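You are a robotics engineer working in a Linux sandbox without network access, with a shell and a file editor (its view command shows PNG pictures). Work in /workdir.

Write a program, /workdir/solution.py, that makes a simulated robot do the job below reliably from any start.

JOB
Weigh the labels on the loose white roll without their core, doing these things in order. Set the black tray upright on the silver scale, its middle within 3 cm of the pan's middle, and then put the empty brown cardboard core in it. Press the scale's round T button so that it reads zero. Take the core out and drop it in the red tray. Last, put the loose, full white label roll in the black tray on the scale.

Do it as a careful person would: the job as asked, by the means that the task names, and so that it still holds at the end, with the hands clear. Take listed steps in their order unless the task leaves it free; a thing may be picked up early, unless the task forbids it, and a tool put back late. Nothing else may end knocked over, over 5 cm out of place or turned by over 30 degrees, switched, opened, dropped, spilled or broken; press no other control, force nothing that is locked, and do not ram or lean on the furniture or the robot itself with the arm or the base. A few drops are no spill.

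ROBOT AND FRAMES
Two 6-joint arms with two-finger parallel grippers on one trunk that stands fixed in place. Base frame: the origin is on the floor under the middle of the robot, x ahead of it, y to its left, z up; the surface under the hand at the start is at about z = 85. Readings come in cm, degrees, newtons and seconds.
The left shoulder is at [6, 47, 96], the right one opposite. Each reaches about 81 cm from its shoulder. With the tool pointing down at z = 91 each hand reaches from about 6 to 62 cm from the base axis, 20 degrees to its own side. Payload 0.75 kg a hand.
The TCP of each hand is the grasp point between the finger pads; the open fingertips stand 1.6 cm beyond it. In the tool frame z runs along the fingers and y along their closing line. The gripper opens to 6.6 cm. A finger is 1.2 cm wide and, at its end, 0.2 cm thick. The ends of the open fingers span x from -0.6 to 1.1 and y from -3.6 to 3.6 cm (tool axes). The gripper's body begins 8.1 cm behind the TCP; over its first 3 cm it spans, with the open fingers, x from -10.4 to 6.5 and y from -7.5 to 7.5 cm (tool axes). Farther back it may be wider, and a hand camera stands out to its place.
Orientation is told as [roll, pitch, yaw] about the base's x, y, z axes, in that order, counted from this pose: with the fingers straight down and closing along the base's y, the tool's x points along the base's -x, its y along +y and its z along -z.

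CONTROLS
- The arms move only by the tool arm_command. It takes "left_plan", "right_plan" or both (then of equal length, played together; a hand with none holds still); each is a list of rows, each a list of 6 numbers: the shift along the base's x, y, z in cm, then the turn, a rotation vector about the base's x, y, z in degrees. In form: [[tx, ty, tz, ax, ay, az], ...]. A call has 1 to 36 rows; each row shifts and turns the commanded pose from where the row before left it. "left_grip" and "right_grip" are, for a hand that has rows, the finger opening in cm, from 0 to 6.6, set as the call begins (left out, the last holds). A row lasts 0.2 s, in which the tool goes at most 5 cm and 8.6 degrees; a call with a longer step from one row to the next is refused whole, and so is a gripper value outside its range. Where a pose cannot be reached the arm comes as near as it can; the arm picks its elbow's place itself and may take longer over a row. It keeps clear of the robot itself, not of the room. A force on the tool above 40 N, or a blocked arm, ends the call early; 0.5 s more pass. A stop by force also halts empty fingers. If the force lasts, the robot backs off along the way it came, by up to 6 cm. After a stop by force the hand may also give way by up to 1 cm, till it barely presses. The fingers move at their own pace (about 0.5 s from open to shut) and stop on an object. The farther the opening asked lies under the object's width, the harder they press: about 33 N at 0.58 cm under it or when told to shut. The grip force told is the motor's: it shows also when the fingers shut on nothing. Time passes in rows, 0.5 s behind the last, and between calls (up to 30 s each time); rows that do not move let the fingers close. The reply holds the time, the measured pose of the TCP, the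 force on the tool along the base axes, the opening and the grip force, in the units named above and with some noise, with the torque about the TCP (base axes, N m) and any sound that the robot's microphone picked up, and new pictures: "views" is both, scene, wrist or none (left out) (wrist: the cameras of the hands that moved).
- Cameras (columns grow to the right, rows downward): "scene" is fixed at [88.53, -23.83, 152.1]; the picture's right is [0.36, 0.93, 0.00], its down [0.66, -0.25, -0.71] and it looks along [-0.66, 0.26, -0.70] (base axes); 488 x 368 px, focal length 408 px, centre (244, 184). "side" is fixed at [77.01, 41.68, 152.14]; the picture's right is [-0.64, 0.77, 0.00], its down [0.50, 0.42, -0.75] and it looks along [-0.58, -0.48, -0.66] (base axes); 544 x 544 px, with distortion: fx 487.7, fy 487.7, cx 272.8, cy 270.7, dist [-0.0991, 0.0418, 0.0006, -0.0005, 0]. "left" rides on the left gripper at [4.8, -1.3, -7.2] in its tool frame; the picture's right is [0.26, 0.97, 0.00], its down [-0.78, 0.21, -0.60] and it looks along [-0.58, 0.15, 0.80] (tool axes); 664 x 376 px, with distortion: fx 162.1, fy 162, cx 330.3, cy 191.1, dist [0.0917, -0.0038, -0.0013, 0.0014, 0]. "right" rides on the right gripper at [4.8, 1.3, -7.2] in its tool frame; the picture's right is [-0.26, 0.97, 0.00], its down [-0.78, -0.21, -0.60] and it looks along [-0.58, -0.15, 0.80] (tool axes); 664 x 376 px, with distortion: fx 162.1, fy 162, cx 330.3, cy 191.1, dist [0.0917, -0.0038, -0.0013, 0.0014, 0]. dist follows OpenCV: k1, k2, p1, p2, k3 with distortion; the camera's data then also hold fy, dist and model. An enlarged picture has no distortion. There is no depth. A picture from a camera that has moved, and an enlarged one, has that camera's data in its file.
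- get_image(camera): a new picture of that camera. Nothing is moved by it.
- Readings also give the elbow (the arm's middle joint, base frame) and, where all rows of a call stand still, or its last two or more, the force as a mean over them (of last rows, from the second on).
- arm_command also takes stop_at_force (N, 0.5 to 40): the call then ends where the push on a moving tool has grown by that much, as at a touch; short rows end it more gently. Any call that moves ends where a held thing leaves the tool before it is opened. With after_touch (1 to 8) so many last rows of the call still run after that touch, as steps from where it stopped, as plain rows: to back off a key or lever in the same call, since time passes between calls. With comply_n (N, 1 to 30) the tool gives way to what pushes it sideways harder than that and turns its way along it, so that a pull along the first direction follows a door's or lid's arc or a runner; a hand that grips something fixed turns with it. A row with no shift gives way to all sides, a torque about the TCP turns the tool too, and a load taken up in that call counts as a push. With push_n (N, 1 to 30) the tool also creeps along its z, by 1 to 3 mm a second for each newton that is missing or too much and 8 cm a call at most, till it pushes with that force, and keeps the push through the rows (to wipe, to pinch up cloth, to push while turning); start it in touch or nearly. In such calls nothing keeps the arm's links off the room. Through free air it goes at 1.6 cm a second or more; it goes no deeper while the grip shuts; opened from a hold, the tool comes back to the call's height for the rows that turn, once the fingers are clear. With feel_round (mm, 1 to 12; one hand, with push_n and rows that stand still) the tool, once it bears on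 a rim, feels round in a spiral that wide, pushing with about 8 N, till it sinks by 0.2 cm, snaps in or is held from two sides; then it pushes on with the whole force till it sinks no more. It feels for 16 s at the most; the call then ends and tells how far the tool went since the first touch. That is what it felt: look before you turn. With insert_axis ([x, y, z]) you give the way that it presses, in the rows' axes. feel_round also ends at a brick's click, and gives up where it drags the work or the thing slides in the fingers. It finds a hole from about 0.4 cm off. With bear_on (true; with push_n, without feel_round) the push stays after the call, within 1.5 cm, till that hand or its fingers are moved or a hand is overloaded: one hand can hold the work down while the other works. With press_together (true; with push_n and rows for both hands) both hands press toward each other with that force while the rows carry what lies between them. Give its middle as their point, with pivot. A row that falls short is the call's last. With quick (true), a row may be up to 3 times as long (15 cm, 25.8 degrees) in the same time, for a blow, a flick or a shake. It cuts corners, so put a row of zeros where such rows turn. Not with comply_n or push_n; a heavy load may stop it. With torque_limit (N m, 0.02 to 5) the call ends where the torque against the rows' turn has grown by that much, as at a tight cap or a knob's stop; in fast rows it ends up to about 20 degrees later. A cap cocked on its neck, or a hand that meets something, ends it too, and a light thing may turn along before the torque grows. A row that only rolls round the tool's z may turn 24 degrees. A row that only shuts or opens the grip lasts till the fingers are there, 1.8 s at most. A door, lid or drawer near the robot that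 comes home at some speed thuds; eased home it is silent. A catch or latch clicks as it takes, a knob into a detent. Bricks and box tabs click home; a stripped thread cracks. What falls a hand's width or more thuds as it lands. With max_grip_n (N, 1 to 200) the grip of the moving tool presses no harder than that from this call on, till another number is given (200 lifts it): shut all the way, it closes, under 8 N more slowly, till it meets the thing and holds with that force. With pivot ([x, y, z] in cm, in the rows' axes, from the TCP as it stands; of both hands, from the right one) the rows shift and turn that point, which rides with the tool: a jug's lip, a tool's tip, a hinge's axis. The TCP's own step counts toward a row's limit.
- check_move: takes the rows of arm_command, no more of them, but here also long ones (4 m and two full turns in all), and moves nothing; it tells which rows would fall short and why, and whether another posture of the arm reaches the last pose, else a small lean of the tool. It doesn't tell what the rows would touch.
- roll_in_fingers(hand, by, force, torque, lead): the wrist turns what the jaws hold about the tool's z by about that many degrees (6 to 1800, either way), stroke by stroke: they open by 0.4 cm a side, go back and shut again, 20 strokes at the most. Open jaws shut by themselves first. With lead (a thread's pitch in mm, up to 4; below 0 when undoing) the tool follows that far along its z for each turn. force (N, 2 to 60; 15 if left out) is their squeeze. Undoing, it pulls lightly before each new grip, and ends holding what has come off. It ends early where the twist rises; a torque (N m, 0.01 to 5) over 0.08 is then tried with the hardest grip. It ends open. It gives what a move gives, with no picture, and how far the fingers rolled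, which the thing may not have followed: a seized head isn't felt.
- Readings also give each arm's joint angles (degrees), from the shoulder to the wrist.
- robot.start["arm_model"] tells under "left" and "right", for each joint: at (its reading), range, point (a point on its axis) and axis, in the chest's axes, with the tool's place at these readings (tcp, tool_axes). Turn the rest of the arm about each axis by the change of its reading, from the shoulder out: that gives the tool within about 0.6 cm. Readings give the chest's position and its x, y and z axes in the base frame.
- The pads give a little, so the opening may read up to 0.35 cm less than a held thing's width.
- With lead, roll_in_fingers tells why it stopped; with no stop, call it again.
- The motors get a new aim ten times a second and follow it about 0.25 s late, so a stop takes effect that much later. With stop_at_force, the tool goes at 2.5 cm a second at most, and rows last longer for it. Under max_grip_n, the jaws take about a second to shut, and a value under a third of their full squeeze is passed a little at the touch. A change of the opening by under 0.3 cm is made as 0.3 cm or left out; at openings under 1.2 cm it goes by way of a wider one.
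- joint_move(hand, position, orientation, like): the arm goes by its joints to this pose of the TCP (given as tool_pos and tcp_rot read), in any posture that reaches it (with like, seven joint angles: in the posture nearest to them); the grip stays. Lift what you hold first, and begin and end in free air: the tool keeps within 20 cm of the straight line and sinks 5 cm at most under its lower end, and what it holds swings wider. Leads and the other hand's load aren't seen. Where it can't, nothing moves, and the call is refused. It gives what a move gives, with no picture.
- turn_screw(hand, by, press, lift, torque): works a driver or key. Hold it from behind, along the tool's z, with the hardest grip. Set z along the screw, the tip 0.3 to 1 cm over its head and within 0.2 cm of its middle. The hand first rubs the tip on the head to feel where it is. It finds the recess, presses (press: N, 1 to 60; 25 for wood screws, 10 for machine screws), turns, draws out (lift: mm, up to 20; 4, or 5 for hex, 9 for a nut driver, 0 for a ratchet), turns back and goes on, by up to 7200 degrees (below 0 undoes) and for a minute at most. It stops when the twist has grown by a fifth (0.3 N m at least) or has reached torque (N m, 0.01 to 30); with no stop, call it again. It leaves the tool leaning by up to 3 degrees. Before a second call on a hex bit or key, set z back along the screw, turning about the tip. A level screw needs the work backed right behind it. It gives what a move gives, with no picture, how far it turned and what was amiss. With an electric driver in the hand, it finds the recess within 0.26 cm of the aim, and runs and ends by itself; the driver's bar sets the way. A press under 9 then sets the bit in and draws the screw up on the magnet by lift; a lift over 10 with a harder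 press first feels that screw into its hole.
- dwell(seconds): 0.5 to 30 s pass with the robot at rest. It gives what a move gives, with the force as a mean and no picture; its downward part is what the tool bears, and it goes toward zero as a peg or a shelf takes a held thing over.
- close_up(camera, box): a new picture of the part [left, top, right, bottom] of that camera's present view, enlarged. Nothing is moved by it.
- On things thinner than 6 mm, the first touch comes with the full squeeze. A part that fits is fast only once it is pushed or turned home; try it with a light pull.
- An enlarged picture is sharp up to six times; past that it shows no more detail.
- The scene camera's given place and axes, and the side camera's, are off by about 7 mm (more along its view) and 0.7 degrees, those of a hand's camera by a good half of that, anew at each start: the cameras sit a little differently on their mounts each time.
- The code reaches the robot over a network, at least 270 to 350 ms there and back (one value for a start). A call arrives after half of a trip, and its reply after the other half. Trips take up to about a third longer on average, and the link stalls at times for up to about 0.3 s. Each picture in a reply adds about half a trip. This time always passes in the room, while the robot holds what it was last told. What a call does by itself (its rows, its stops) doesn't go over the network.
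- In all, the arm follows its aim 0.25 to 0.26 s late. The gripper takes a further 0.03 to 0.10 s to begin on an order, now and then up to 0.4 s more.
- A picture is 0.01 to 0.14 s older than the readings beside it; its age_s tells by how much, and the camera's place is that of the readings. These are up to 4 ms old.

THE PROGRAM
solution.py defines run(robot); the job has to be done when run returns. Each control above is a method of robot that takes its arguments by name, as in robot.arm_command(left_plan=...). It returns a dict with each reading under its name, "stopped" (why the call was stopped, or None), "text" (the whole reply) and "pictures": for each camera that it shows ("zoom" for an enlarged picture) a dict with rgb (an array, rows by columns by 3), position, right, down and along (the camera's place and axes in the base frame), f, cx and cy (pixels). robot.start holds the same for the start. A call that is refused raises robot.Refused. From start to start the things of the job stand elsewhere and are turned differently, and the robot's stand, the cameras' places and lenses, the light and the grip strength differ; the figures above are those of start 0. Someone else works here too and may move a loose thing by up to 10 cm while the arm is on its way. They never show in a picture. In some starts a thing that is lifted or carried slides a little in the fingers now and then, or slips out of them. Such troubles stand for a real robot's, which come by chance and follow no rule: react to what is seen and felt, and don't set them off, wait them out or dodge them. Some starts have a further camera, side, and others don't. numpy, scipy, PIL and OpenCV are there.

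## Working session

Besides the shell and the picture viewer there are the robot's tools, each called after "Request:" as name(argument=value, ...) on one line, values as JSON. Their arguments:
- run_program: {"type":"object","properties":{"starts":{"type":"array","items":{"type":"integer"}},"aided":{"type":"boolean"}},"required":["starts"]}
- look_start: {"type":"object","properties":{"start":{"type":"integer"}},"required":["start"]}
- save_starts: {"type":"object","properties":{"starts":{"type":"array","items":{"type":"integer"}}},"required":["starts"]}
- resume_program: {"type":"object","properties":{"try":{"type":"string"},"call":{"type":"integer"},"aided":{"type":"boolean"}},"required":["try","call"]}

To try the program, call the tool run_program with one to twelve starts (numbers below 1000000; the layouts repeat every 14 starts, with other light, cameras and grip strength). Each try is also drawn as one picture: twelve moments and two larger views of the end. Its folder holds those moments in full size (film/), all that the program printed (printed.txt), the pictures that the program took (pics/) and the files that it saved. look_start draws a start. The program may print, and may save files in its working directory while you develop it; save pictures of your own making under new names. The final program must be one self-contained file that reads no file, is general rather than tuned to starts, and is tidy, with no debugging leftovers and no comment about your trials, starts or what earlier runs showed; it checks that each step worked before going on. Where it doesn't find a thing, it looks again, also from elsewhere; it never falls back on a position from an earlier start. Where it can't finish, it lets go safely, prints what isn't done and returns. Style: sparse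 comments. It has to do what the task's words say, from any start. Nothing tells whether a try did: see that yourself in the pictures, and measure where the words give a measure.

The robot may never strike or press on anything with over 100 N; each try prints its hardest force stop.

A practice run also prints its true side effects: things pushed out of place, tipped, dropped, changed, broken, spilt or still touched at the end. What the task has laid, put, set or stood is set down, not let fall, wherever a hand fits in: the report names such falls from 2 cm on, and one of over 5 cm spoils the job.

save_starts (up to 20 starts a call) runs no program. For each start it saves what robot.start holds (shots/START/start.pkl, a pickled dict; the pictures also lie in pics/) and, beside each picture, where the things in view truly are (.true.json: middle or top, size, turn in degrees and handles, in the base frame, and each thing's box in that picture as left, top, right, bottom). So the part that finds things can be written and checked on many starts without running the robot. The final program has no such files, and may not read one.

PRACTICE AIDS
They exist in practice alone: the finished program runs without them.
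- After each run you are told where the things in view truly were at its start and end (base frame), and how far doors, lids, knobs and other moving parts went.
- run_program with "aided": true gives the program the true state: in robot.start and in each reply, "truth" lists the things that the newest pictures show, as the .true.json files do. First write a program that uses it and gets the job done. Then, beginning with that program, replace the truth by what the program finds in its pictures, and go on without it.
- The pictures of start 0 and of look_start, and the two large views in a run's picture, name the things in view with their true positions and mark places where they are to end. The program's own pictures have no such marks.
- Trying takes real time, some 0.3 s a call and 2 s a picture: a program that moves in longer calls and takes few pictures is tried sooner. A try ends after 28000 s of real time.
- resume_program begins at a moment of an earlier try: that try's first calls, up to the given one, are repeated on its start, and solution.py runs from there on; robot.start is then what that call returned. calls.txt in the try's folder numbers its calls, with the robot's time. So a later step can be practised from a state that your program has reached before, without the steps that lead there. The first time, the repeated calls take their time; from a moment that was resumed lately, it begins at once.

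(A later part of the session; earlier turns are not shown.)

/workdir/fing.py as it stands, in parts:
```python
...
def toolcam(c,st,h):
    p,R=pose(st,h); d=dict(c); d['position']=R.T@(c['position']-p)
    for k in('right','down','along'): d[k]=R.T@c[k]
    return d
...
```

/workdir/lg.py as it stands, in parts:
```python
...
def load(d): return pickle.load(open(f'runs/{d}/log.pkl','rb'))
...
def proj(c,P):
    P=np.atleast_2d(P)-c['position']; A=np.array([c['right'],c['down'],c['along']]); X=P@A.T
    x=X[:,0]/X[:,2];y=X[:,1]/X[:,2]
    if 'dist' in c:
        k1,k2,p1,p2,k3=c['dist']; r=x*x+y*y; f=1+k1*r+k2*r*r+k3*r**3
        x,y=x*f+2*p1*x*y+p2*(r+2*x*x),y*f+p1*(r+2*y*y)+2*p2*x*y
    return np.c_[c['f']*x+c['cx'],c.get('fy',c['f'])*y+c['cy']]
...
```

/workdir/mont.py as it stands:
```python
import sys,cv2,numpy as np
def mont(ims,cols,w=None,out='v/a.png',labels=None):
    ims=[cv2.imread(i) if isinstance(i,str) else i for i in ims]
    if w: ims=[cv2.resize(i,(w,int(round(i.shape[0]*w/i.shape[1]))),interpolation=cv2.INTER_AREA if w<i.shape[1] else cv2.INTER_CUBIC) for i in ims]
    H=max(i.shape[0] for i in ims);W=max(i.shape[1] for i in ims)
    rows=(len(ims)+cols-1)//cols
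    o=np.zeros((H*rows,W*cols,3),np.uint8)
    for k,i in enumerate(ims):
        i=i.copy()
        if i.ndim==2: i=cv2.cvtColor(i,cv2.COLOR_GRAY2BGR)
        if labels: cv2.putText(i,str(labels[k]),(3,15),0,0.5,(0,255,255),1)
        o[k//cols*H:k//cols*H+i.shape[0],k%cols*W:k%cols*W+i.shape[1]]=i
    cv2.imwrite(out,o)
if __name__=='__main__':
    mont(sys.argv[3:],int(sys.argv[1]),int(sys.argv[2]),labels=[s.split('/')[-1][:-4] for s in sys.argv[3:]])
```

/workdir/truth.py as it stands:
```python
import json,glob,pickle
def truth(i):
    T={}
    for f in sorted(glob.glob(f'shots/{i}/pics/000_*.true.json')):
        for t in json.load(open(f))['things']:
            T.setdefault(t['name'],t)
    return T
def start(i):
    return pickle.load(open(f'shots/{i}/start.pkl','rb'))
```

View /workdir/v/a.png

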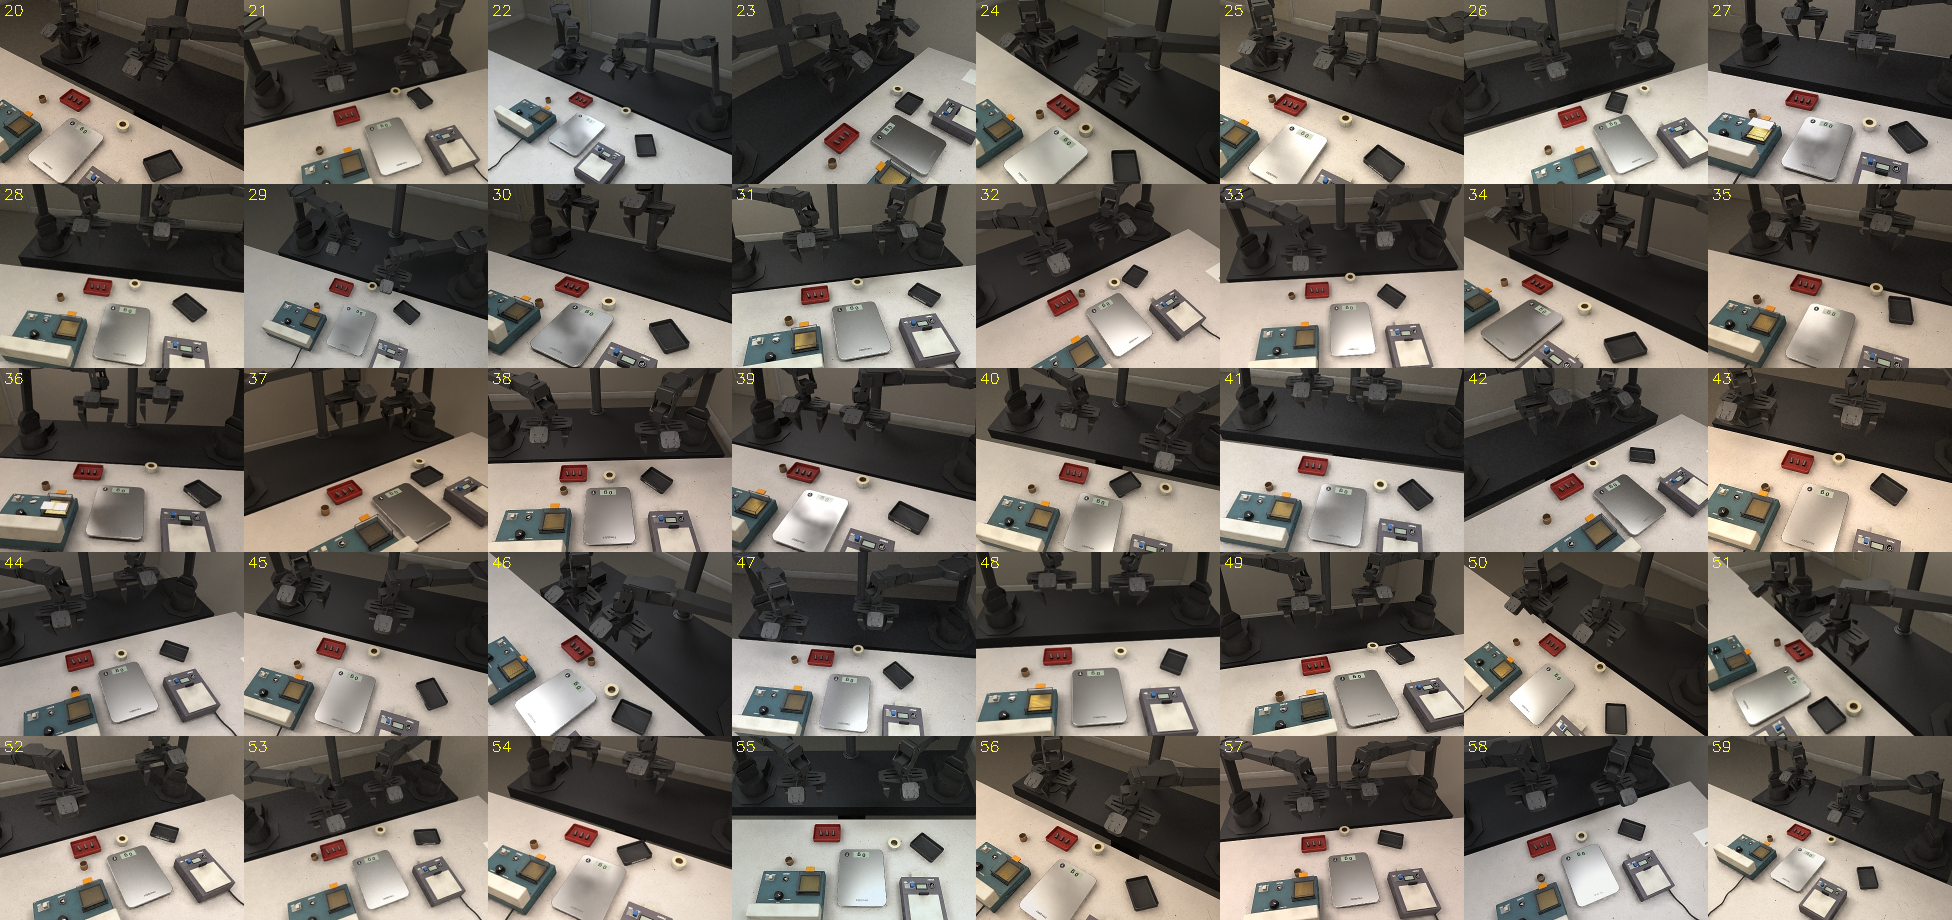

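```bash
cd /workdir; python3 -c "
from lg import *
from truth import *
from mont import mont
ims=[];lab=[]
for i in range(60):
    s=start(i); T=truth(i); c0=T['parts scale']['centre']
    for cam in ('scene','side'):
        c=s['pictures'][cam]
        X,Y=np.meshgrid(np.arange(-2,-14,-1/7),np.arange(10,-10,-1/7),indexing='ij')
        uv=proj(c,np.c_[X.ravel()+c0[0],Y.ravel()+c0[1],np.full(X.size,86.8)]).astype(np.float32).reshape(*X.shape,2)
        ims.append(cv2.remap(c['rgb'][...,::-1],uv[...,0],uv[...,1],cv2.INTER_CUBIC)); lab.append(str(i) if cam=='scene' else '')
mont(ims,12,labels=lab)
"
```

```text
(no output)
```

View /workdir/v/a.png

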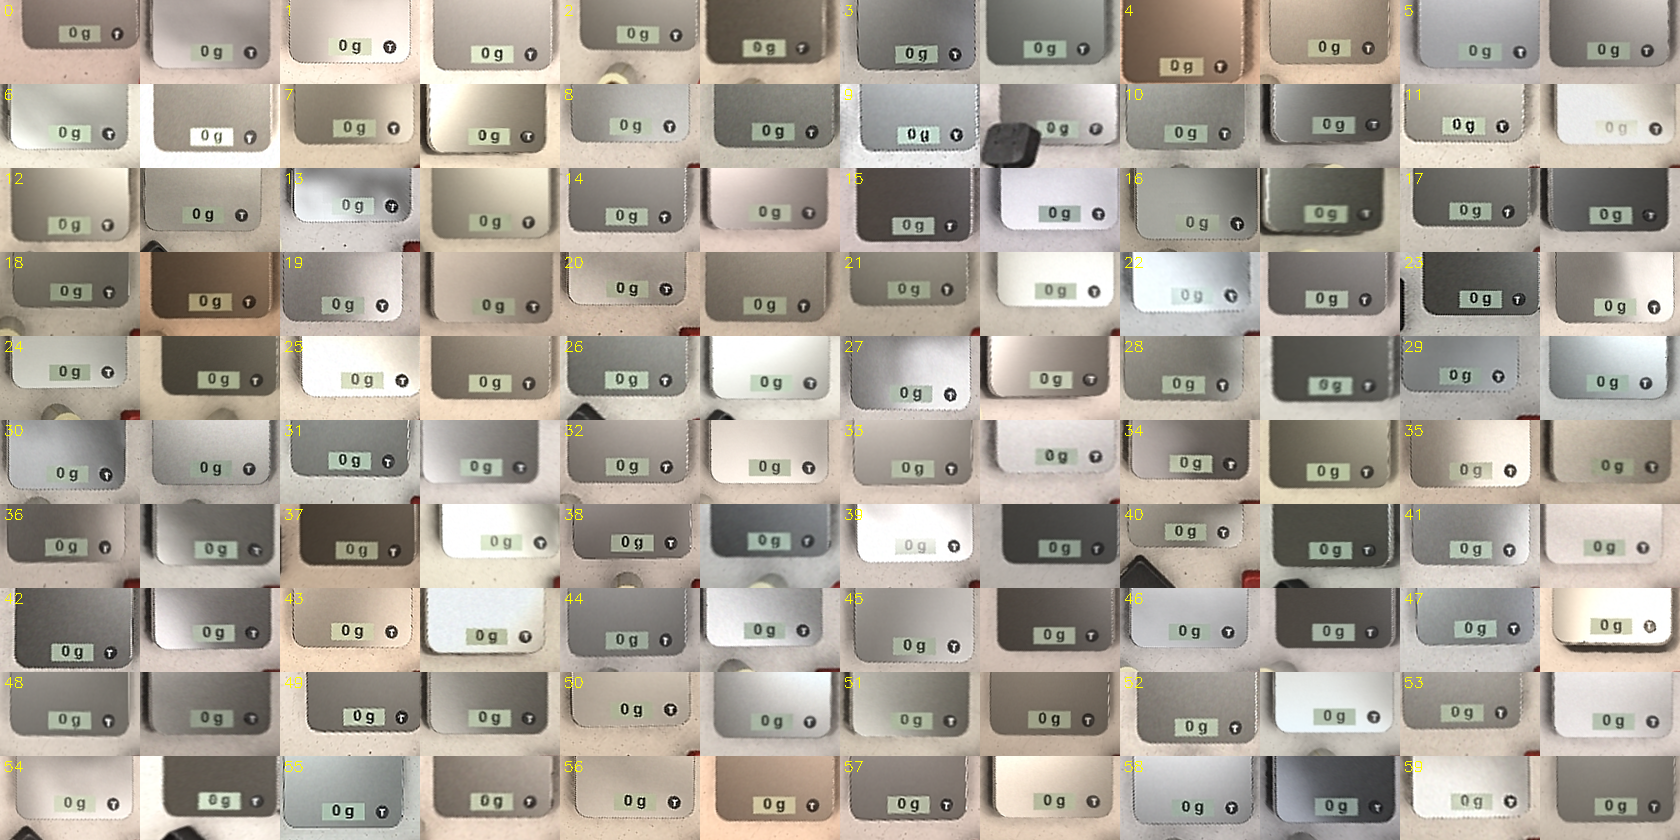

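```bash
cd /workdir; python3 -c "
from lg import *
from truth import *
import json
from mont import mont
def white(rgb):
    p=rgb.reshape(-1,3).astype(float); l=p.mean(1); p=p[(l>0.6*np.percentile(l,97))&(p.max(1)<253)]; return np.median(p,0)
S={}
im=np.full((700,1400,3),255,np.uint8)
cols={'empty label core':(0,80,160),'reject tray':(0,0,255),'spare label roll':(0,200,200),'tester cover':(255,0,0),'weighing tray':(0,0,0),'1000 microfarad 16 volt radial capacitor':(0,160,0)}
rng=np.random.default_rng(0)
for i in range(60):
    s=start(i)
    for cam in s['pictures']:
        c=s['pictures'][cam]; w=white(c['rgb']); I=cv2.GaussianBlur(c['rgb'].astype(np.float32),(0,0),.7)/w
        for t in json.load(open(f'shots/{i}/pics/000_{cam}.true.json'))['things']:
            if t['name'] in cols and 'box' in t:
                l,tp,r,b=t['box']; k=0.25 if t['name'] not in('spare label roll','tester cover') else 0.1
                P=I[int(tp+(b-tp)*k):int(b-(b-tp)*k),int(l+(r-l)*k):int(r-(r-l)*k)].reshape(-1,3)
                if len(P)>8: S.setdefault(t['name'],[]).append(P[rng.integers(0,len(P),25)])
A=[]
for n,P in S.items():
    P=np.vstack(P)+0.02; a=np.log(P[:,0]/P[:,1]); b=np.log(P[:,1]/P[:,2]); L=P.mean(1)
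    A+=[(x,y,l,cols[n]) for x,y,l in zip(a,b,L)]
rng.shuffle(A)
for x,y,l,c in A:
    cv2.circle(im,(int(150+x*350),int(600-y*400)),1,c,-1)
    cv2.circle(im,(int(750+l*450),int(600-y*400)),1,c,-1)
for v in np.arange(-.2,1.5,.2):
    cv2.putText(im,'%.1f'%v,(int(140+v*350),695),0,.4,(0,0,0)); cv2.putText(im,'%.1f'%v,(0,int(603-v*400)),0,.4,(0,0,0)); cv2.putText(im,'%.1f'%v,(int(740+v*450),680),0,.4,(0,0,0))
cv2.imwrite('v/a.png',im)
"
```

```text
(no output)
```

View /workdir/v/a.png

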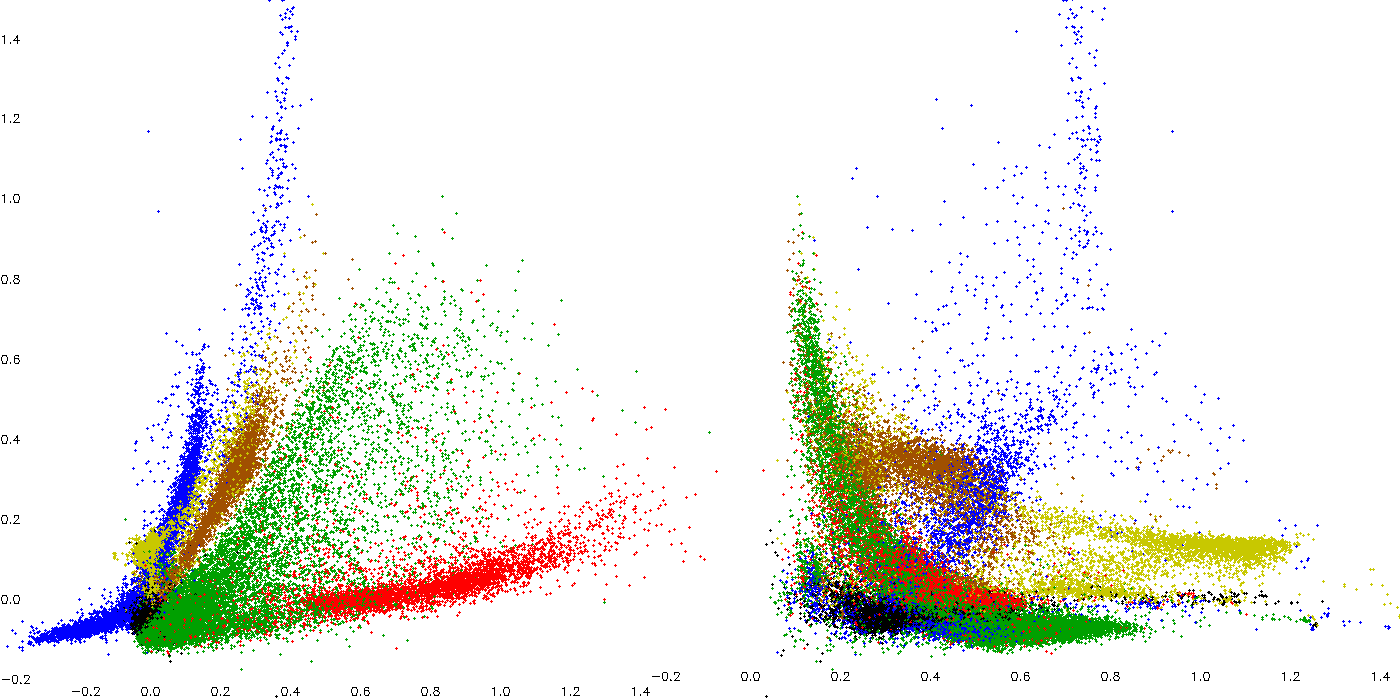

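```bash
mkdir -p /workdir/src; cd /workdir; cat > src/a_vision.py <<'E'
"""Tare a scale with a tray and an empty core, then weigh the full label roll in that tray.

Lengths are in cm and angles in degrees.
"""
from dataclasses import dataclass, field

import cv2
import numpy as np
from scipy.spatial.transform import Rotation

TABLE = 85.0
TRAY_FLOOR = 0.35
UP = np.array([0.0, 0.0, 1.0])
BENCH = (np.array([14.0, -46.0]), np.array([70.0, 46.0]))


# Geometry

def turn(axes, angles):
    return Rotation.from_euler(axes, angles, degrees=True).as_matrix()


def heading(angle):
    return np.array([np.cos(np.radians(angle)), np.sin(np.radians(angle)), 0.0])


def bearing(vector):
    return np.degrees(np.arctan2(vector[1], vector[0]))


def wrap(angle, period=360.0):
    return (angle + period / 2) % period - period / 2


def apart(a, b):
    return float(np.linalg.norm((a - b)[:2]))


def ramp(value, low, high):
    return np.clip((value - low) / (high - low), 0, 1)


@dataclass
class Pose:
    p: np.ndarray
    R: np.ndarray = field(default_factory=lambda: np.eye(3))

    def __matmul__(self, other):
        return Pose(self.apply(other.p), self.R @ other.R)

    def apply(self, points):
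        return points @ self.R.T + self.p

    def inverse(self):
        return Pose(-self.p @ self.R, self.R.T)

    def shifted(self, shift):
        return Pose(self.p + shift, self.R)

    def stepped(self, step):
        return Pose(self.p + step[:3], Rotation.from_rotvec(step[3:], degrees=True).as_matrix() @ self.R)

    def step_to(self, other):
        return np.r_[other.p - self.p, Rotation.from_matrix(other.R @ self.R.T).as_rotvec(degrees=True)]

    @property
    def yaw(self):
        return bearing(self.R[:, 0])

    @property
    def tilt(self):
        return np.degrees(np.arccos(min(1.0, abs(self.R[2, 2]))))


def loop(half_x, half_y, radius, z=0.0, centre=(0.0, 0.0)):
    """A rounded rectangle; a circle where the radius equals both half sizes."""
    angles = np.radians(np.arange(5, 360, 10))
    rays = np.c_[np.cos(angles), np.sin(angles)]
    points = rays * radius + np.sign(rays) * [half_x - radius, half_y - radius] + centre
    return np.c_[points, np.full(len(points), z)]


def prism(half_x, half_y, radius, height):
    return np.vstack([loop(half_x, half_y, radius, z) for z in (-height / 2, height / 2)])


@dataclass(eq=False)
class Shape:
    """A thing's half sizes and its convex contours, each with the colour that is stronger inside it."""
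    name: str
    half: tuple
    contours: list
    yaws: range = range(1)

    def covers(self, pose, points, margin=0.0):
        local = (points - pose.p) @ turn('z', pose.yaw)
        return np.all(np.abs(local[..., :2]) <= np.array(self.half[:2]) + margin, axis=-1)


BUTTON = np.array([-8.6, -5.5, 1.2])
DISPLAY = np.array([-8.6, 0.0, 0.9])
DISPLAY_HALF = np.array([1.3, 3.0])
PAN = np.array([1.8, 0.0, 0.9])

TRAY = Shape('black tray', (5.5, 4.0, 1.1), [(prism(5.5, 4.0, 0.8, 2.2), 'dark')], range(0, 180, 10))
BIN = Shape('red tray', (5.5, 4.0, 1.1), [(prism(5.5, 4.0, 0.8, 2.2), 'red')], range(0, 180, 10))
CORE = Shape('core', (1.37, 1.37, 1.3), [(prism(1.37, 1.37, 1.37, 2.6), 'brown')])
ROLL = Shape('label roll', (2.35, 2.35, 1.3),
             [(loop(2.35, 2.35, 2.35, 1.3), 'cream'), (loop(1.33, 1.33, 1.33, 1.3), 'dark')])
SCALE = Shape('scale', (11.0, 8.5, 0.9),
              [(loop(1.0, 1.0, 1.0, 1.1, BUTTON[:2]), 'dark'),
               (loop(*DISPLAY_HALF, 0.05, DISPLAY[2], DISPLAY[:2]), 'green')], range(0, 360, 6))


# Pictures

class View:
    """A picture with its camera, as colour maps relative to the white of the bench."""

    def __init__(self, picture, white=None, shift=0.0):
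        self.eye = picture['position'] + shift
        self.axes = np.array([picture['right'], picture['down'], picture['along']])
        self.focal = np.array([picture['f'], picture.get('fy', picture['f'])])
        self.centre = np.array([picture['cx'], picture['cy']])
        self.dist = picture.get('dist', np.zeros(5))
        rgb = cv2.GaussianBlur(picture['rgb'].astype(np.float32), (0, 0), 0.7)
        self.size = np.array(rgb.shape[1::-1])
        if white is None:
            grey = rgb.mean(axis=2)
            white = np.median(rgb[grey > 0.6 * np.percentile(grey, 97)], axis=0)
        self.white = white
        r, g, b = cv2.split(rgb / white + 0.02)
        light, warm, yellow = (r + g + b) / 3, np.log(r / g), np.log(g / b)
        chroma, hue = np.hypot(warm, yellow), np.degrees(np.arctan2(yellow, warm))
        self.maps = {
            'light': light,
            'chroma': chroma,
            'dark': -2 * np.log(light),
            'brown': ramp(chroma, 0.1, 0.3) * ramp(np.abs(hue - 52), 20, 10),
            'red': ramp(warm - yellow, 0.15, 0.6),
            'cream': np.clip((g - b) / 0.13, -0.3, 1.3) * ramp(light, 0.35, 0.6),
            'green': np.clip(6 * (yellow - warm), -0.5, 1.5),
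            'open': np.ones_like(light),
        }

    def flat(self, points):
        local = (points - self.eye) @ self.axes.T
        return local[..., :2] / np.maximum(local[..., 2:], 0.3 * np.linalg.norm(local, axis=-1, keepdims=True))

    def project(self, points):
        x, y = np.moveaxis(self.flat(points), -1, 0)
        k1, k2, p1, p2, k3 = self.dist
        rr = x * x + y * y
        gain = 1 + rr * (k1 + rr * (k2 + rr * k3))
        bent = [x * gain + 2 * p1 * x * y + p2 * (rr + 2 * x * x), y * gain + p1 * (rr + 2 * y * y) + 2 * p2 * x * y]
        return np.stack(bent, axis=-1) * self.focal + self.centre

    def sample(self, colour, pixels):
        return cv2.remap(self.maps[colour], pixels.astype(np.float32), None, cv2.INTER_LINEAR)

    def grain(self, points):
        """Pixels to the centimetre at these points."""
        return self.focal[0] / np.maximum((points - self.eye) @ self.axes[2], 2.0)

    def at_height(self, point, z):
        return self.eye + (point - self.eye) * (z - self.eye[2]) / (point[2] - self.eye[2])

    def outline(self, points, spacing):
        """Evenly spaced points on the silhouette of a convex body, and their outward normals in the picture."""
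        ring = points[cv2.convexHull(self.flat(points).astype(np.float32), returnPoints=False)[:, 0]]
        ring = np.vstack([ring, ring[:1]])
        arc = np.r_[0, np.cumsum(np.linalg.norm(np.diff(ring, axis=0), axis=1))]
        stops = np.arange(spacing / 2, arc[-1], spacing)
        before, rim, after = (np.stack([np.interp((stops + d) % arc[-1], arc, c) for c in ring.T], axis=1)
                              for d in (-0.05, 0, 0.05))
        along = self.project(after) - self.project(before)
        along /= np.linalg.norm(along, axis=1, keepdims=True) + 1e-9
        return rim, along[:, ::-1] * [1, -1]

    def silhouette(self, points, grow=0):
        mask = np.zeros(self.size[::-1], np.uint8)
        corners = np.clip(self.project(self.outline(points, 0.3)[0]), -5000, 5000).round().astype(np.int32)
        cv2.fillPoly(mask, [corners], 1)
        return cv2.dilate(mask, np.ones((2 * grow + 1,) * 2, np.uint8)) > 0

    def hide(self, points, grow=2):
        self.maps['open'][self.silhouette(points, grow)] = 0


def grid(area, cell):
    low, high = area
    return np.stack(np.meshgrid(*(np.arange(a, b, cell) for a, b in zip(low, high)), indexing='ij'), axis=-1)


def raised(ground, z):
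    return np.dstack([ground, np.full(ground.shape[:2], z)])


def search(view, shape, z, area, count=3, cell=0.25):
    """The likeliest level poses of a shape with its middle at height z, by matching outlines from above."""
    ground = grid(area, cell)
    layers = []
    for points, colour in shape.contours:
        pixels = [view.project(raised(ground, z + level)) for level in {points[:, 2].min(), points[:, 2].max()}]
        seen = np.min([view.sample('open', p) for p in pixels], axis=0) > 0.99
        footprint = cv2.GaussianBlur(np.min([view.sample(colour, p) for p in pixels], axis=0), (0, 0), 1.0)
        slope = np.array(np.gradient(footprint, cell)) * cv2.erode(seen.astype(np.uint8), np.ones((5, 5), np.uint8))
        layers.append((points[:36], (slope / np.hypot(np.hypot(*slope), 0.35)).astype(np.float32)))
    best, best_yaw = np.zeros(ground.shape[:2]), np.zeros(ground.shape[:2])
    for yaw in shape.yaws:
        score = 0
        for points, slope in layers:
            ring = (points @ turn('z', yaw).T)[:, :2] / cell
            sides = np.roll(ring, -1, axis=0) - ring
            half = int(np.abs(ring).max()) + 2
            cells = (ring[:, None] + np.linspace(0, 1, 60)[:, None] * sides[:, None]).round().astype(int) + half
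            inward = sides[:, ::-1] * [-1, 1] / np.linalg.norm(sides, axis=1).sum() / 60
            kernel = np.zeros((2 * half + 1, 2 * half + 1, 2), np.float32)
            np.add.at(kernel, (cells[..., 0], cells[..., 1]), inward[:, None])
            score = score + sum(cv2.filter2D(slope[k], -1, kernel[..., k], borderType=cv2.BORDER_CONSTANT)
                                for k in (0, 1)) / len(layers)
        best_yaw[score > best] = yaw
        best = np.maximum(best, score)
    found = []
    while len(found) < count and best.max() > 0.2:
        peak = np.unravel_index(best.argmax(), best.shape)
        found.append((best[peak], Pose(np.r_[ground[peak], z], turn('z', best_yaw[peak]))))
        best[np.linalg.norm(ground - ground[peak], axis=2) < 2.5] = 0
    return found


def edges(view, rim, normals, colour, reach):
    """For each rim point the offset, in pixels, of the strongest edge along its normal, and its contrast."""
    grain = view.grain(rim)[:, None]
    pitch = np.maximum(reach * grain, 2.5) / 20
    steps = np.arange(-30, 31)
    pixels = view.project(rim)[:, None] + (steps * pitch)[..., None] * normals[:, None]
    profile = view.sample(colour, pixels)
    width = int(np.clip(np.median(np.maximum(0.1 * grain, 1.5) / pitch), 1, 10))
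    kernel = np.float32([[1] * width + [0] + [-1] * width]) / width
    contrast = cv2.filter2D(profile, -1, kernel)[:, 10:-10]
    usable = cv2.erode(view.sample('open', pixels), np.ones((1, 2 * width + 1), np.uint8))[:, 10:-10] > 0.99
    pick = np.argmax(contrast * usable * (1 - 0.5 * (steps[10:-10] / 20) ** 2), axis=1)
    rows = np.arange(len(rim))
    near = np.clip(pick[:, None] + np.arange(-width, width + 1), 0, 40)
    peak = contrast[rows, pick]
    weight = np.maximum(contrast[rows[:, None], near] - 0.7 * peak[:, None], 1e-6)
    offset = ((near * weight).sum(axis=1) / weight.sum(axis=1) - 20) * pitch[:, 0]
    return offset, peak, usable[:, 20] & usable[rows, pick]


def fit(view, shape, guess, spread, reach=0.8):
    """Fit a shape's contours to the picture. Spread is the doubt in (place, height, tilt, yaw).

    Returns the pose and the share of the contours that the picture confirms.
    """
    place, height, tilt, yaw = spread
    prior = 1 / np.array([place, place, height, tilt, tilt, yaw])
    pose, share = guess, 0.0
    for span in reach * np.array([1, 0.7, 0.5, 0.35, 0.25, 0.25]):
        rims, normals, offsets, good, shown = [], [], [], [], []
        for points, colour in shape.contours:
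            rim, normal = view.outline(pose.apply(points), np.ptp(points[:, 0]) / 25 + 0.05)
            offset, contrast, usable = edges(view, rim, normal, colour, span)
            for store, value in zip((rims, normals, offsets, good, shown),
                                    (rim, normal, offset, usable & (contrast > 0.22), usable)):
                store.append(value)
        rim, normal, offset, ok = (np.concatenate(v) for v in (rims, normals, offsets, good))
        if ok.sum() < 10:
            return guess, 0.0
        grain = view.grain(rim)
        local, pixels = pose.inverse().apply(rim), view.project(rim)
        jacobian = np.stack([((view.project(pose.stepped(0.01 * axis).apply(local)) - pixels) * normal).sum(axis=1)
                             for axis in np.eye(6)], axis=1) / 0.01 / grain[:, None]
        miss, step = offset / grain, np.zeros(6)
        for _ in range(5):
            weight = ok / (1 + ((miss - jacobian @ step) / (0.25 * span)) ** 2) ** 2 * 8 / len(rim) / 0.025 ** 2
            normal_matrix = jacobian.T @ (weight[:, None] * jacobian) + np.diag(prior ** 2)
            step = np.linalg.solve(normal_matrix, jacobian.T @ (weight * miss) - prior ** 2 * guess.step_to(pose))
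        pose = pose.stepped(step)
        agrees = ok & (np.abs(miss - jacobian @ step) < np.maximum(0.1, 0.8 / grain))
        parts = np.split(agrees, np.cumsum([len(r) for r in rims])[:-1])
        share = np.mean([part.sum() / max(seen.sum(), 0.7 * len(part)) for part, seen in zip(parts, shown)])
    return pose, float(share)
E
cat > tv.py <<'E'
import sys,time; sys.path.insert(0,'src')
from a_vision import *
from truth import *
np.set_printoptions(precision=2,suppress=True,linewidth=220)
N={TRAY:'weighing tray',BIN:'reject tray',CORE:'empty label core',ROLL:'spare label roll',SCALE:'parts scale'}
if __name__=='__main__':
  for sh,n in N.items():
    t0=time.time(); G=[];B=[]
    for i in range(60):
        s=start(i); T=truth(i)
        for cam in('scene','side'):
            v=View(s['pictures'][cam]); c=np.array(T[n]['centre'])
            C=search(v,sh,TABLE+sh.half[2],BENCH)
            R=[(sc,)+fit(v,sh,p,(2,.02,.1,10)) for sc,p in C]
            g=[r for r in R if apart(r[1].p,c)<3.5]; b=[r for r in R if apart(r[1].p,c)>=3.5]
            if not g or (b and b[0][0]>g[0][0]) or g[0][2]<0.6: print(sh.name,i,cam,[(round(float(r[0]),2),round(r[2],2),round(apart(r[1].p,c),1)) for r in R])
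            if g: G.append((g[0][0],g[0][2],apart(g[0][1].p,c),abs(wrap(g[0][1].yaw-T[n]['yaw'],90)) if len(sh.yaws)>1 else 0))
            B+=[(r[0],r[2]) for r in b]
    print('==',sh.name,len(G),'good pct 0,5,50,100',np.percentile(G,[0,5,50,100],axis=0).T.round(2).tolist(),'bad',np.percentile(B,[50,95,100],axis=0).T.round(2).tolist() if B else None,'t',round((time.time()-t0)/120,2))
E
python3 tv.py
```

```text
black tray 0 scene [(0.95, 0.43, 38.6), (0.91, 0.26, 2.8), (0.69, 0.64, 45.9)]
black tray 0 side [(0.97, 0.51, 37.8), (0.96, 0.46, 0.9), (0.75, 0.57, 45.5)]
black tray 1 scene [(0.98, 0.73, 35.4), (0.95, 0.7, 0.8), (0.75, 0.44, 44.9)]
black tray 1 side [(0.97, 0.55, 35.5), (0.95, 0.55, 1.4), (0.72, 0.49, 43.3)]
black tray 2 scene [(0.97, 0.44, 41.3), (0.94, 0.35, 2.5), (0.54, 0.6, 47.3)]
black tray 2 side [(0.97, 0.45, 39.9), (0.95, 0.38, 0.9), (0.8, 0.51, 43.1)]
black tray 3 scene [(0.98, 0.54, 45.4), (0.96, 0.49, 1.5), (0.79, 0.44, 50.5)]
black tray 3 side [(0.97, 0.5, 43.3), (0.96, 0.48, 1.3), (0.82, 0.45, 46.9)]
black tray 4 scene [(0.99, 0.56, 3.9), (0.98, 0.69, 33.9), (0.65, 0.45, 2.2)]
black tray 4 side [(0.98, 0.55, 0.3), (0.97, 0.58, 34.4), (0.75, 0.46, 42.4)]
black tray 5 scene [(0.98, 0.55, 36.3), (0.95, 0.52, 1.4), (0.66, 0.45, 39.1)]
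black tray 5 side [(0.97, 0.52, 34.1), (0.97, 0.48, 0.6), (0.66, 0.38, 41.0)]
black tray 6 scene [(0.96, 0.43, 44.4), (0.96, 0.38, 0.5), (0.7, 0.42, 51.9)]
black tray 6 side [(0.97, 0.54, 45.2), (0.95, 0.37, 0.6), (0.79, 0.39, 45.6)]
black tray 7 scene [(0.98, 0.42, 0.3), (0.97, 0.52, 37.4), (0.76, 0.56, 46.8)]
black tray 8 scene [(0.97, 0.44, 43.2), (0.96, 0.42, 0.8), (0.73, 0.4, 49.4)]
black tray 8 side [(0.98, 0.55, 44.0), (0.97, 0.56, 0.3), (0.74, 0.55, 48.6)]
black tray 9 scene [(0.98, 0.42, 1.2), (0.97, 0.48, 34.4), (0.77, 0.29, 38.0)]
black tray 9 side [(0.97, 0.52, 34.0), (0.97, 0.48, 0.9), (0.59, 0.44, 22.0)]
black tray 10 scene [(0.97, 0.58, 33.5), (0.95, 0.55, 1.1), (0.75, 0.45, 41.4)]
black tray 10 side [(0.97, 0.5, 34.7), (0.95, 0.58, 0.7), (0.73, 0.52, 47.0)]
black tray 11 scene [(0.97, 0.54, 41.8), (0.97, 0.62, 1.5), (0.74, 0.51, 47.1)]
black tray 11 side [(0.96, 0.43, 0.7), (0.91, 0.52, 44.0), (0.73, 0.52, 50.2)]
black tray 12 scene [(0.97, 0.52, 21.5), (0.96, 0.5, 1.9), (0.6, 0.54, 33.1)]
black tray 12 side [(0.97, 0.5, 20.6), (0.93, 0.38, 1.1), (0.63, 0.44, 34.2)]
black tray 13 scene [(0.97, 0.54, 40.8), (0.95, 0.54, 0.9), (0.69, 0.51, 48.3)]
black tray 13 side [(0.97, 0.43, 40.4), (0.97, 0.43, 1.2), (0.62, 0.5, 46.0)]
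black tray 14 scene [(0.97, 0.48, 36.4), (0.94, 0.48, 0.9), (0.78, 0.37, 43.1)]
black tray 14 side [(0.96, 0.45, 36.7), (0.96, 0.51, 0.5), (0.67, 0.3, 20.1)]
black tray 15 scene [(0.97, 0.42, 35.8), (0.92, 0.31, 1.7), (0.65, 0.38, 41.7)]
black tray 15 side [(0.95, 0.43, 36.1), (0.95, 0.38, 1.3), (0.78, 0.51, 45.9)]
black tray 16 scene [(0.98, 0.71, 42.1), (0.96, 0.73, 1.3), (0.66, 0.5, 48.0)]
black tray 17 scene [(0.97, 0.48, 43.6), (0.92, 0.36, 0.6), (0.74, 0.38, 44.0)]
black tray 17 side [(0.97, 0.5, 0.5), (0.97, 0.49, 43.8), (0.63, 0.37, 2.0)]
black tray 18 scene [(0.97, 0.45, 0.7), (0.97, 0.44, 34.4), (0.74, 0.42, 42.4)]
black tray 18 side [(0.99, 0.57, 0.6), (0.98, 0.55, 34.8), (0.83, 0.44, 40.6)]
black tray 19 scene [(0.97, 0.54, 33.7), (0.97, 0.56, 1.7), (0.71, 0.42, 40.7)]
black tray 19 side [(0.97, 0.54, 35.2), (0.96, 0.6, 0.9), (0.6, 0.25, 44.5)]
black tray 20 scene [(0.97, 0.43, 44.0), (0.91, 0.3, 1.5), (0.8, 0.5, 51.9)]
black tray 20 side [(0.98, 0.54, 44.3), (0.96, 0.44, 1.8), (0.74, 0.45, 63.4)]
black tray 21 scene [(0.97, 0.48, 36.0), (0.96, 0.43, 0.9), (0.74, 0.42, 46.1)]
black tray 21 side [(0.97, 0.48, 1.3), (0.95, 0.42, 37.3), (0.72, 0.52, 47.0)]
black tray 22 scene [(0.98, 0.49, 0.5), (0.96, 0.44, 43.9), (0.73, 0.55, 49.5)]
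black tray 22 side [(0.98, 0.54, 42.9), (0.96, 0.5, 0.8), (0.78, 0.35, 47.0)]
black tray 23 scene [(0.98, 0.43, 2.1), (0.98, 0.54, 34.6), (0.6, 0.44, 16.3)]
black tray 23 side [(0.98, 0.49, 1.3), (0.97, 0.49, 34.1), (0.68, 0.39, 35.4)]
black tray 24 scene [(0.94, 0.42, 32.9), (0.77, 0.49, 42.8), (0.69, 0.55, 1.8)]
black tray 24 side [(0.97, 0.39, 34.7), (0.95, 0.48, 2.3), (0.84, 0.65, 40.5)]
black tray 25 scene [(0.94, 0.55, 44.7), (0.92, 0.65, 1.1), (0.69, 0.48, 51.1)]
black tray 25 side [(0.97, 0.55, 43.0), (0.96, 0.45, 0.2), (0.72, 0.27, 47.6)]
black tray 26 scene [(0.98, 0.52, 21.4), (0.95, 0.54, 0.8), (0.71, 0.43, 33.6)]
black tray 26 side [(0.96, 0.48, 21.3), (0.94, 0.48, 0.1), (0.67, 0.44, 32.1)]
black tray 27 scene [(0.98, 0.49, 1.5), (0.97, 0.55, 41.2), (0.7, 0.46, 59.5)]
black tray 27 side [(0.97, 0.48, 39.9), (0.95, 0.48, 0.1), (0.74, 0.57, 51.2)]
black tray 28 scene [(0.97, 0.54, 36.6), (0.96, 0.39, 1.3), (0.78, 0.61, 44.1)]
black tray 28 side [(0.97, 0.46, 37.7), (0.95, 0.5, 0.6), (0.7, 0.49, 41.6)]
black tray 29 scene [(0.96, 0.49, 33.5), (0.93, 0.42, 1.7), (0.78, 0.64, 43.3)]
black tray 29 side [(0.97, 0.45, 34.4), (0.95, 0.37, 0.4), (0.59, 0.44, 43.9)]
black tray 30 scene [(0.97, 0.42, 40.2), (0.95, 0.32, 1.0), (0.69, 0.41, 51.1)]
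black tray 30 side [(0.97, 0.46, 40.3), (0.95, 0.42, 0.5), (0.64, 0.42, 46.1)]
black tray 31 scene [(0.98, 0.48, 44.0), (0.95, 0.46, 1.1), (0.75, 0.46, 44.6)]
black tray 31 side [(0.96, 0.5, 1.0), (0.95, 0.42, 42.9), (0.59, 0.38, 48.2)]
black tray 32 scene [(0.99, 0.55, 1.0), (0.98, 0.67, 34.2), (0.68, 0.48, 1.6)]
black tray 32 side [(0.98, 0.51, 0.3), (0.96, 0.52, 34.6), (0.77, 0.35, 42.7)]
black tray 33 scene [(0.97, 0.49, 34.8), (0.95, 0.43, 0.5), (0.74, 0.42, 42.2)]
black tray 33 side [(0.96, 0.48, 1.3), (0.76, 0.49, 34.6), (0.58, 0.18, 44.9)]
black tray 34 scene [(0.96, 0.52, 45.1), (0.95, 0.3, 0.6), (0.59, 0.45, 35.3)]
black tray 34 side [(0.97, 0.54, 45.0), (0.96, 0.56, 1.0), (0.71, 0.39, 49.5)]
black tray 35 scene [(0.98, 0.56, 1.3), (0.97, 0.54, 37.0), (0.71, 0.5, 59.8)]
black tray 35 side [(0.97, 0.39, 0.5), (0.96, 0.49, 36.9), (0.62, 0.33, 43.1)]
black tray 36 scene [(0.96, 0.42, 0.8), (0.96, 0.48, 42.3), (0.81, 0.42, 60.6)]
black tray 36 side [(0.97, 0.54, 0.6), (0.96, 0.52, 43.7), (0.64, 0.29, 53.8)]
black tray 37 scene [(0.97, 0.48, 33.9), (0.96, 0.31, 1.5), (0.67, 0.54, 34.5)]
black tray 37 side [(0.97, 0.46, 2.0), (0.96, 0.52, 34.9), (0.6, 0.35, 40.7)]
black tray 38 scene [(0.97, 0.51, 34.2), (0.94, 0.48, 1.0), (0.78, 0.42, 42.5)]
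black tray 38 side [(0.97, 0.51, 34.1), (0.94, 0.45, 1.4), (0.83, 0.45, 40.4)]
black tray 39 scene [(0.94, 0.35, 1.3), (0.92, 0.46, 42.9), (0.63, 0.29, 51.7)]
black tray 39 side [(0.97, 0.46, 44.3), (0.94, 0.31, 2.0), (0.76, 0.39, 47.1)]
black tray 40 scene [(0.95, 0.46, 21.1), (0.87, 0.27, 3.3), (0.78, 0.55, 35.1)]
black tray 40 side [(0.97, 0.45, 22.1), (0.96, 0.37, 0.2), (0.73, 0.36, 31.3)]
black tray 41 scene [(0.97, 0.3, 0.4), (0.97, 0.5, 40.6), (0.78, 0.39, 46.9)]
black tray 41 side [(0.97, 0.5, 0.8), (0.96, 0.39, 39.5), (0.68, 0.55, 46.8)]
black tray 42 scene [(0.98, 0.44, 38.1), (0.96, 0.54, 2.4), (0.69, 0.55, 42.4)]
black tray 42 side [(0.97, 0.51, 0.7), (0.97, 0.54, 38.0), (0.62, 0.32, 46.0)]
black tray 43 scene [(0.98, 0.54, 35.6), (0.95, 0.54, 0.3), (0.74, 0.46, 45.1)]
black tray 43 side [(0.93, 0.52, 0.8), (0.71, 0.44, 43.2), (0.69, 0.48, 34.7)]
black tray 44 scene [(0.98, 0.46, 39.9), (0.96, 0.54, 1.7), (0.72, 0.5, 45.4)]
black tray 44 side [(0.96, 0.46, 1.1), (0.96, 0.46, 39.6), (0.78, 0.7, 46.0)]
black tray 45 scene [(0.97, 0.54, 45.4), (0.96, 0.51, 1.6), (0.74, 0.49, 50.6)]
black tray 45 side [(0.97, 0.42, 44.9), (0.94, 0.29, 1.1), (0.72, 0.42, 46.4)]
black tray 46 scene [(0.94, 0.43, 34.3), (0.88, 0.44, 0.4), (0.6, 0.3, 38.7)]
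black tray 46 side [(0.96, 0.43, 0.4), (0.95, 0.44, 35.0), (0.58, 0.3, 23.2)]
black tray 47 scene [(0.97, 0.5, 35.1), (0.95, 0.38, 1.0), (0.79, 0.43, 42.7)]
black tray 47 side [(0.85, 0.49, 34.5), (0.79, 0.52, 1.6), (0.61, 0.27, 21.9)]
black tray 48 scene [(0.98, 0.55, 45.0), (0.96, 0.52, 0.3), (0.78, 0.43, 45.4)]
black tray 48 side [(0.97, 0.5, 44.8), (0.97, 0.38, 0.3), (0.67, 0.4, 68.1)]
black tray 49 scene [(0.97, 0.46, 38.0), (0.84, 0.4, 3.1), (0.83, 0.44, 38.1)]
black tray 49 side [(0.98, 0.4, 0.5), (0.97, 0.54, 36.5), (0.64, 0.37, 46.8)]
black tray 50 scene [(0.97, 0.54, 43.8), (0.89, 0.58, 0.5), (0.6, 0.5, 64.2)]
black tray 50 side [(0.97, 0.49, 43.5), (0.95, 0.33, 0.8), (0.63, 0.54, 48.7)]
black tray 51 scene [(0.95, 0.36, 32.8), (0.92, 0.45, 0.7), (0.57, 0.35, 41.2)]
black tray 51 side [(0.98, 0.52, 0.3), (0.98, 0.52, 33.4), (0.76, 0.48, 34.1)]
black tray 52 scene [(0.98, 0.56, 35.3), (0.96, 0.65, 1.6), (0.72, 0.45, 42.0)]
black tray 52 side [(0.96, 0.54, 34.9), (0.96, 0.49, 0.5), (0.69, 0.58, 43.4)]
black tray 53 scene [(0.97, 0.49, 41.8), (0.95, 0.57, 1.7), (0.74, 0.27, 46.2)]
black tray 53 side [(0.97, 0.37, 0.4), (0.88, 0.51, 43.0), (0.64, 0.3, 44.8)]
black tray 54 scene [(0.96, 0.45, 21.8), (0.83, 0.36, 0.7), (0.73, 0.4, 34.3)]
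black tray 54 side [(0.96, 0.5, 22.3), (0.93, 0.42, 1.4), (0.66, 0.49, 30.0)]
black tray 55 side [(0.97, 0.56, 0.3), (0.97, 0.45, 40.8), (0.83, 0.46, 45.0)]
black tray 56 scene [(0.97, 0.55, 37.8), (0.96, 0.52, 0.4), (0.72, 0.37, 46.4)]
black tray 56 side [(0.98, 0.54, 37.8), (0.96, 0.52, 0.6), (0.8, 0.4, 43.9)]
black tray 57 scene [(0.96, 0.48, 34.4), (0.94, 0.38, 0.3), (0.69, 0.31, 42.2)]
black tray 57 side [(0.96, 0.46, 35.2), (0.95, 0.44, 0.5), (0.68, 0.46, 41.5)]
black tray 58 scene [(0.98, 0.54, 40.9), (0.96, 0.62, 1.1), (0.67, 0.44, 46.7)]
black tray 58 side [(0.97, 0.54, 41.3), (0.96, 0.55, 0.9), (0.65, 0.3, 42.5)]
black tray 59 scene [(0.97, 0.46, 0.7), (0.97, 0.46, 44.5), (0.73, 0.46, 50.2)]
black tray 59 side [(0.97, 0.48, 44.8), (0.96, 0.46, 1.0), (0.74, 0.67, 50.4)]
== black tray 120 good pct 0,5,50,100 [[0.65, 0.88, 0.96, 0.99], [0.26, 0.31, 0.48, 0.73], [0.08, 0.29, 0.89, 3.31], [0.02, 0.07, 1.1, 9.95]] bad [[0.85, 0.98, 0.99], [0.48, 0.6, 0.73]] t 0.44
red tray 0 scene [(0.77, 0.35, 2.5), (0.42, 0.38, 0.2), (0.42, 0.36, 4.2)]
red tray 0 side [(0.89, 0.51, 1.3), (0.46, 0.23, 1.7), (0.45, 0.2, 2.8)]
red tray 2 scene [(0.9, 0.49, 2.0), (0.46, 0.18, 2.9), (0.45, 0.36, 3.4)]
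red tray 2 side [(0.9, 0.54, 1.3), (0.45, 0.2, 1.3), (0.42, 0.21, 3.0)]
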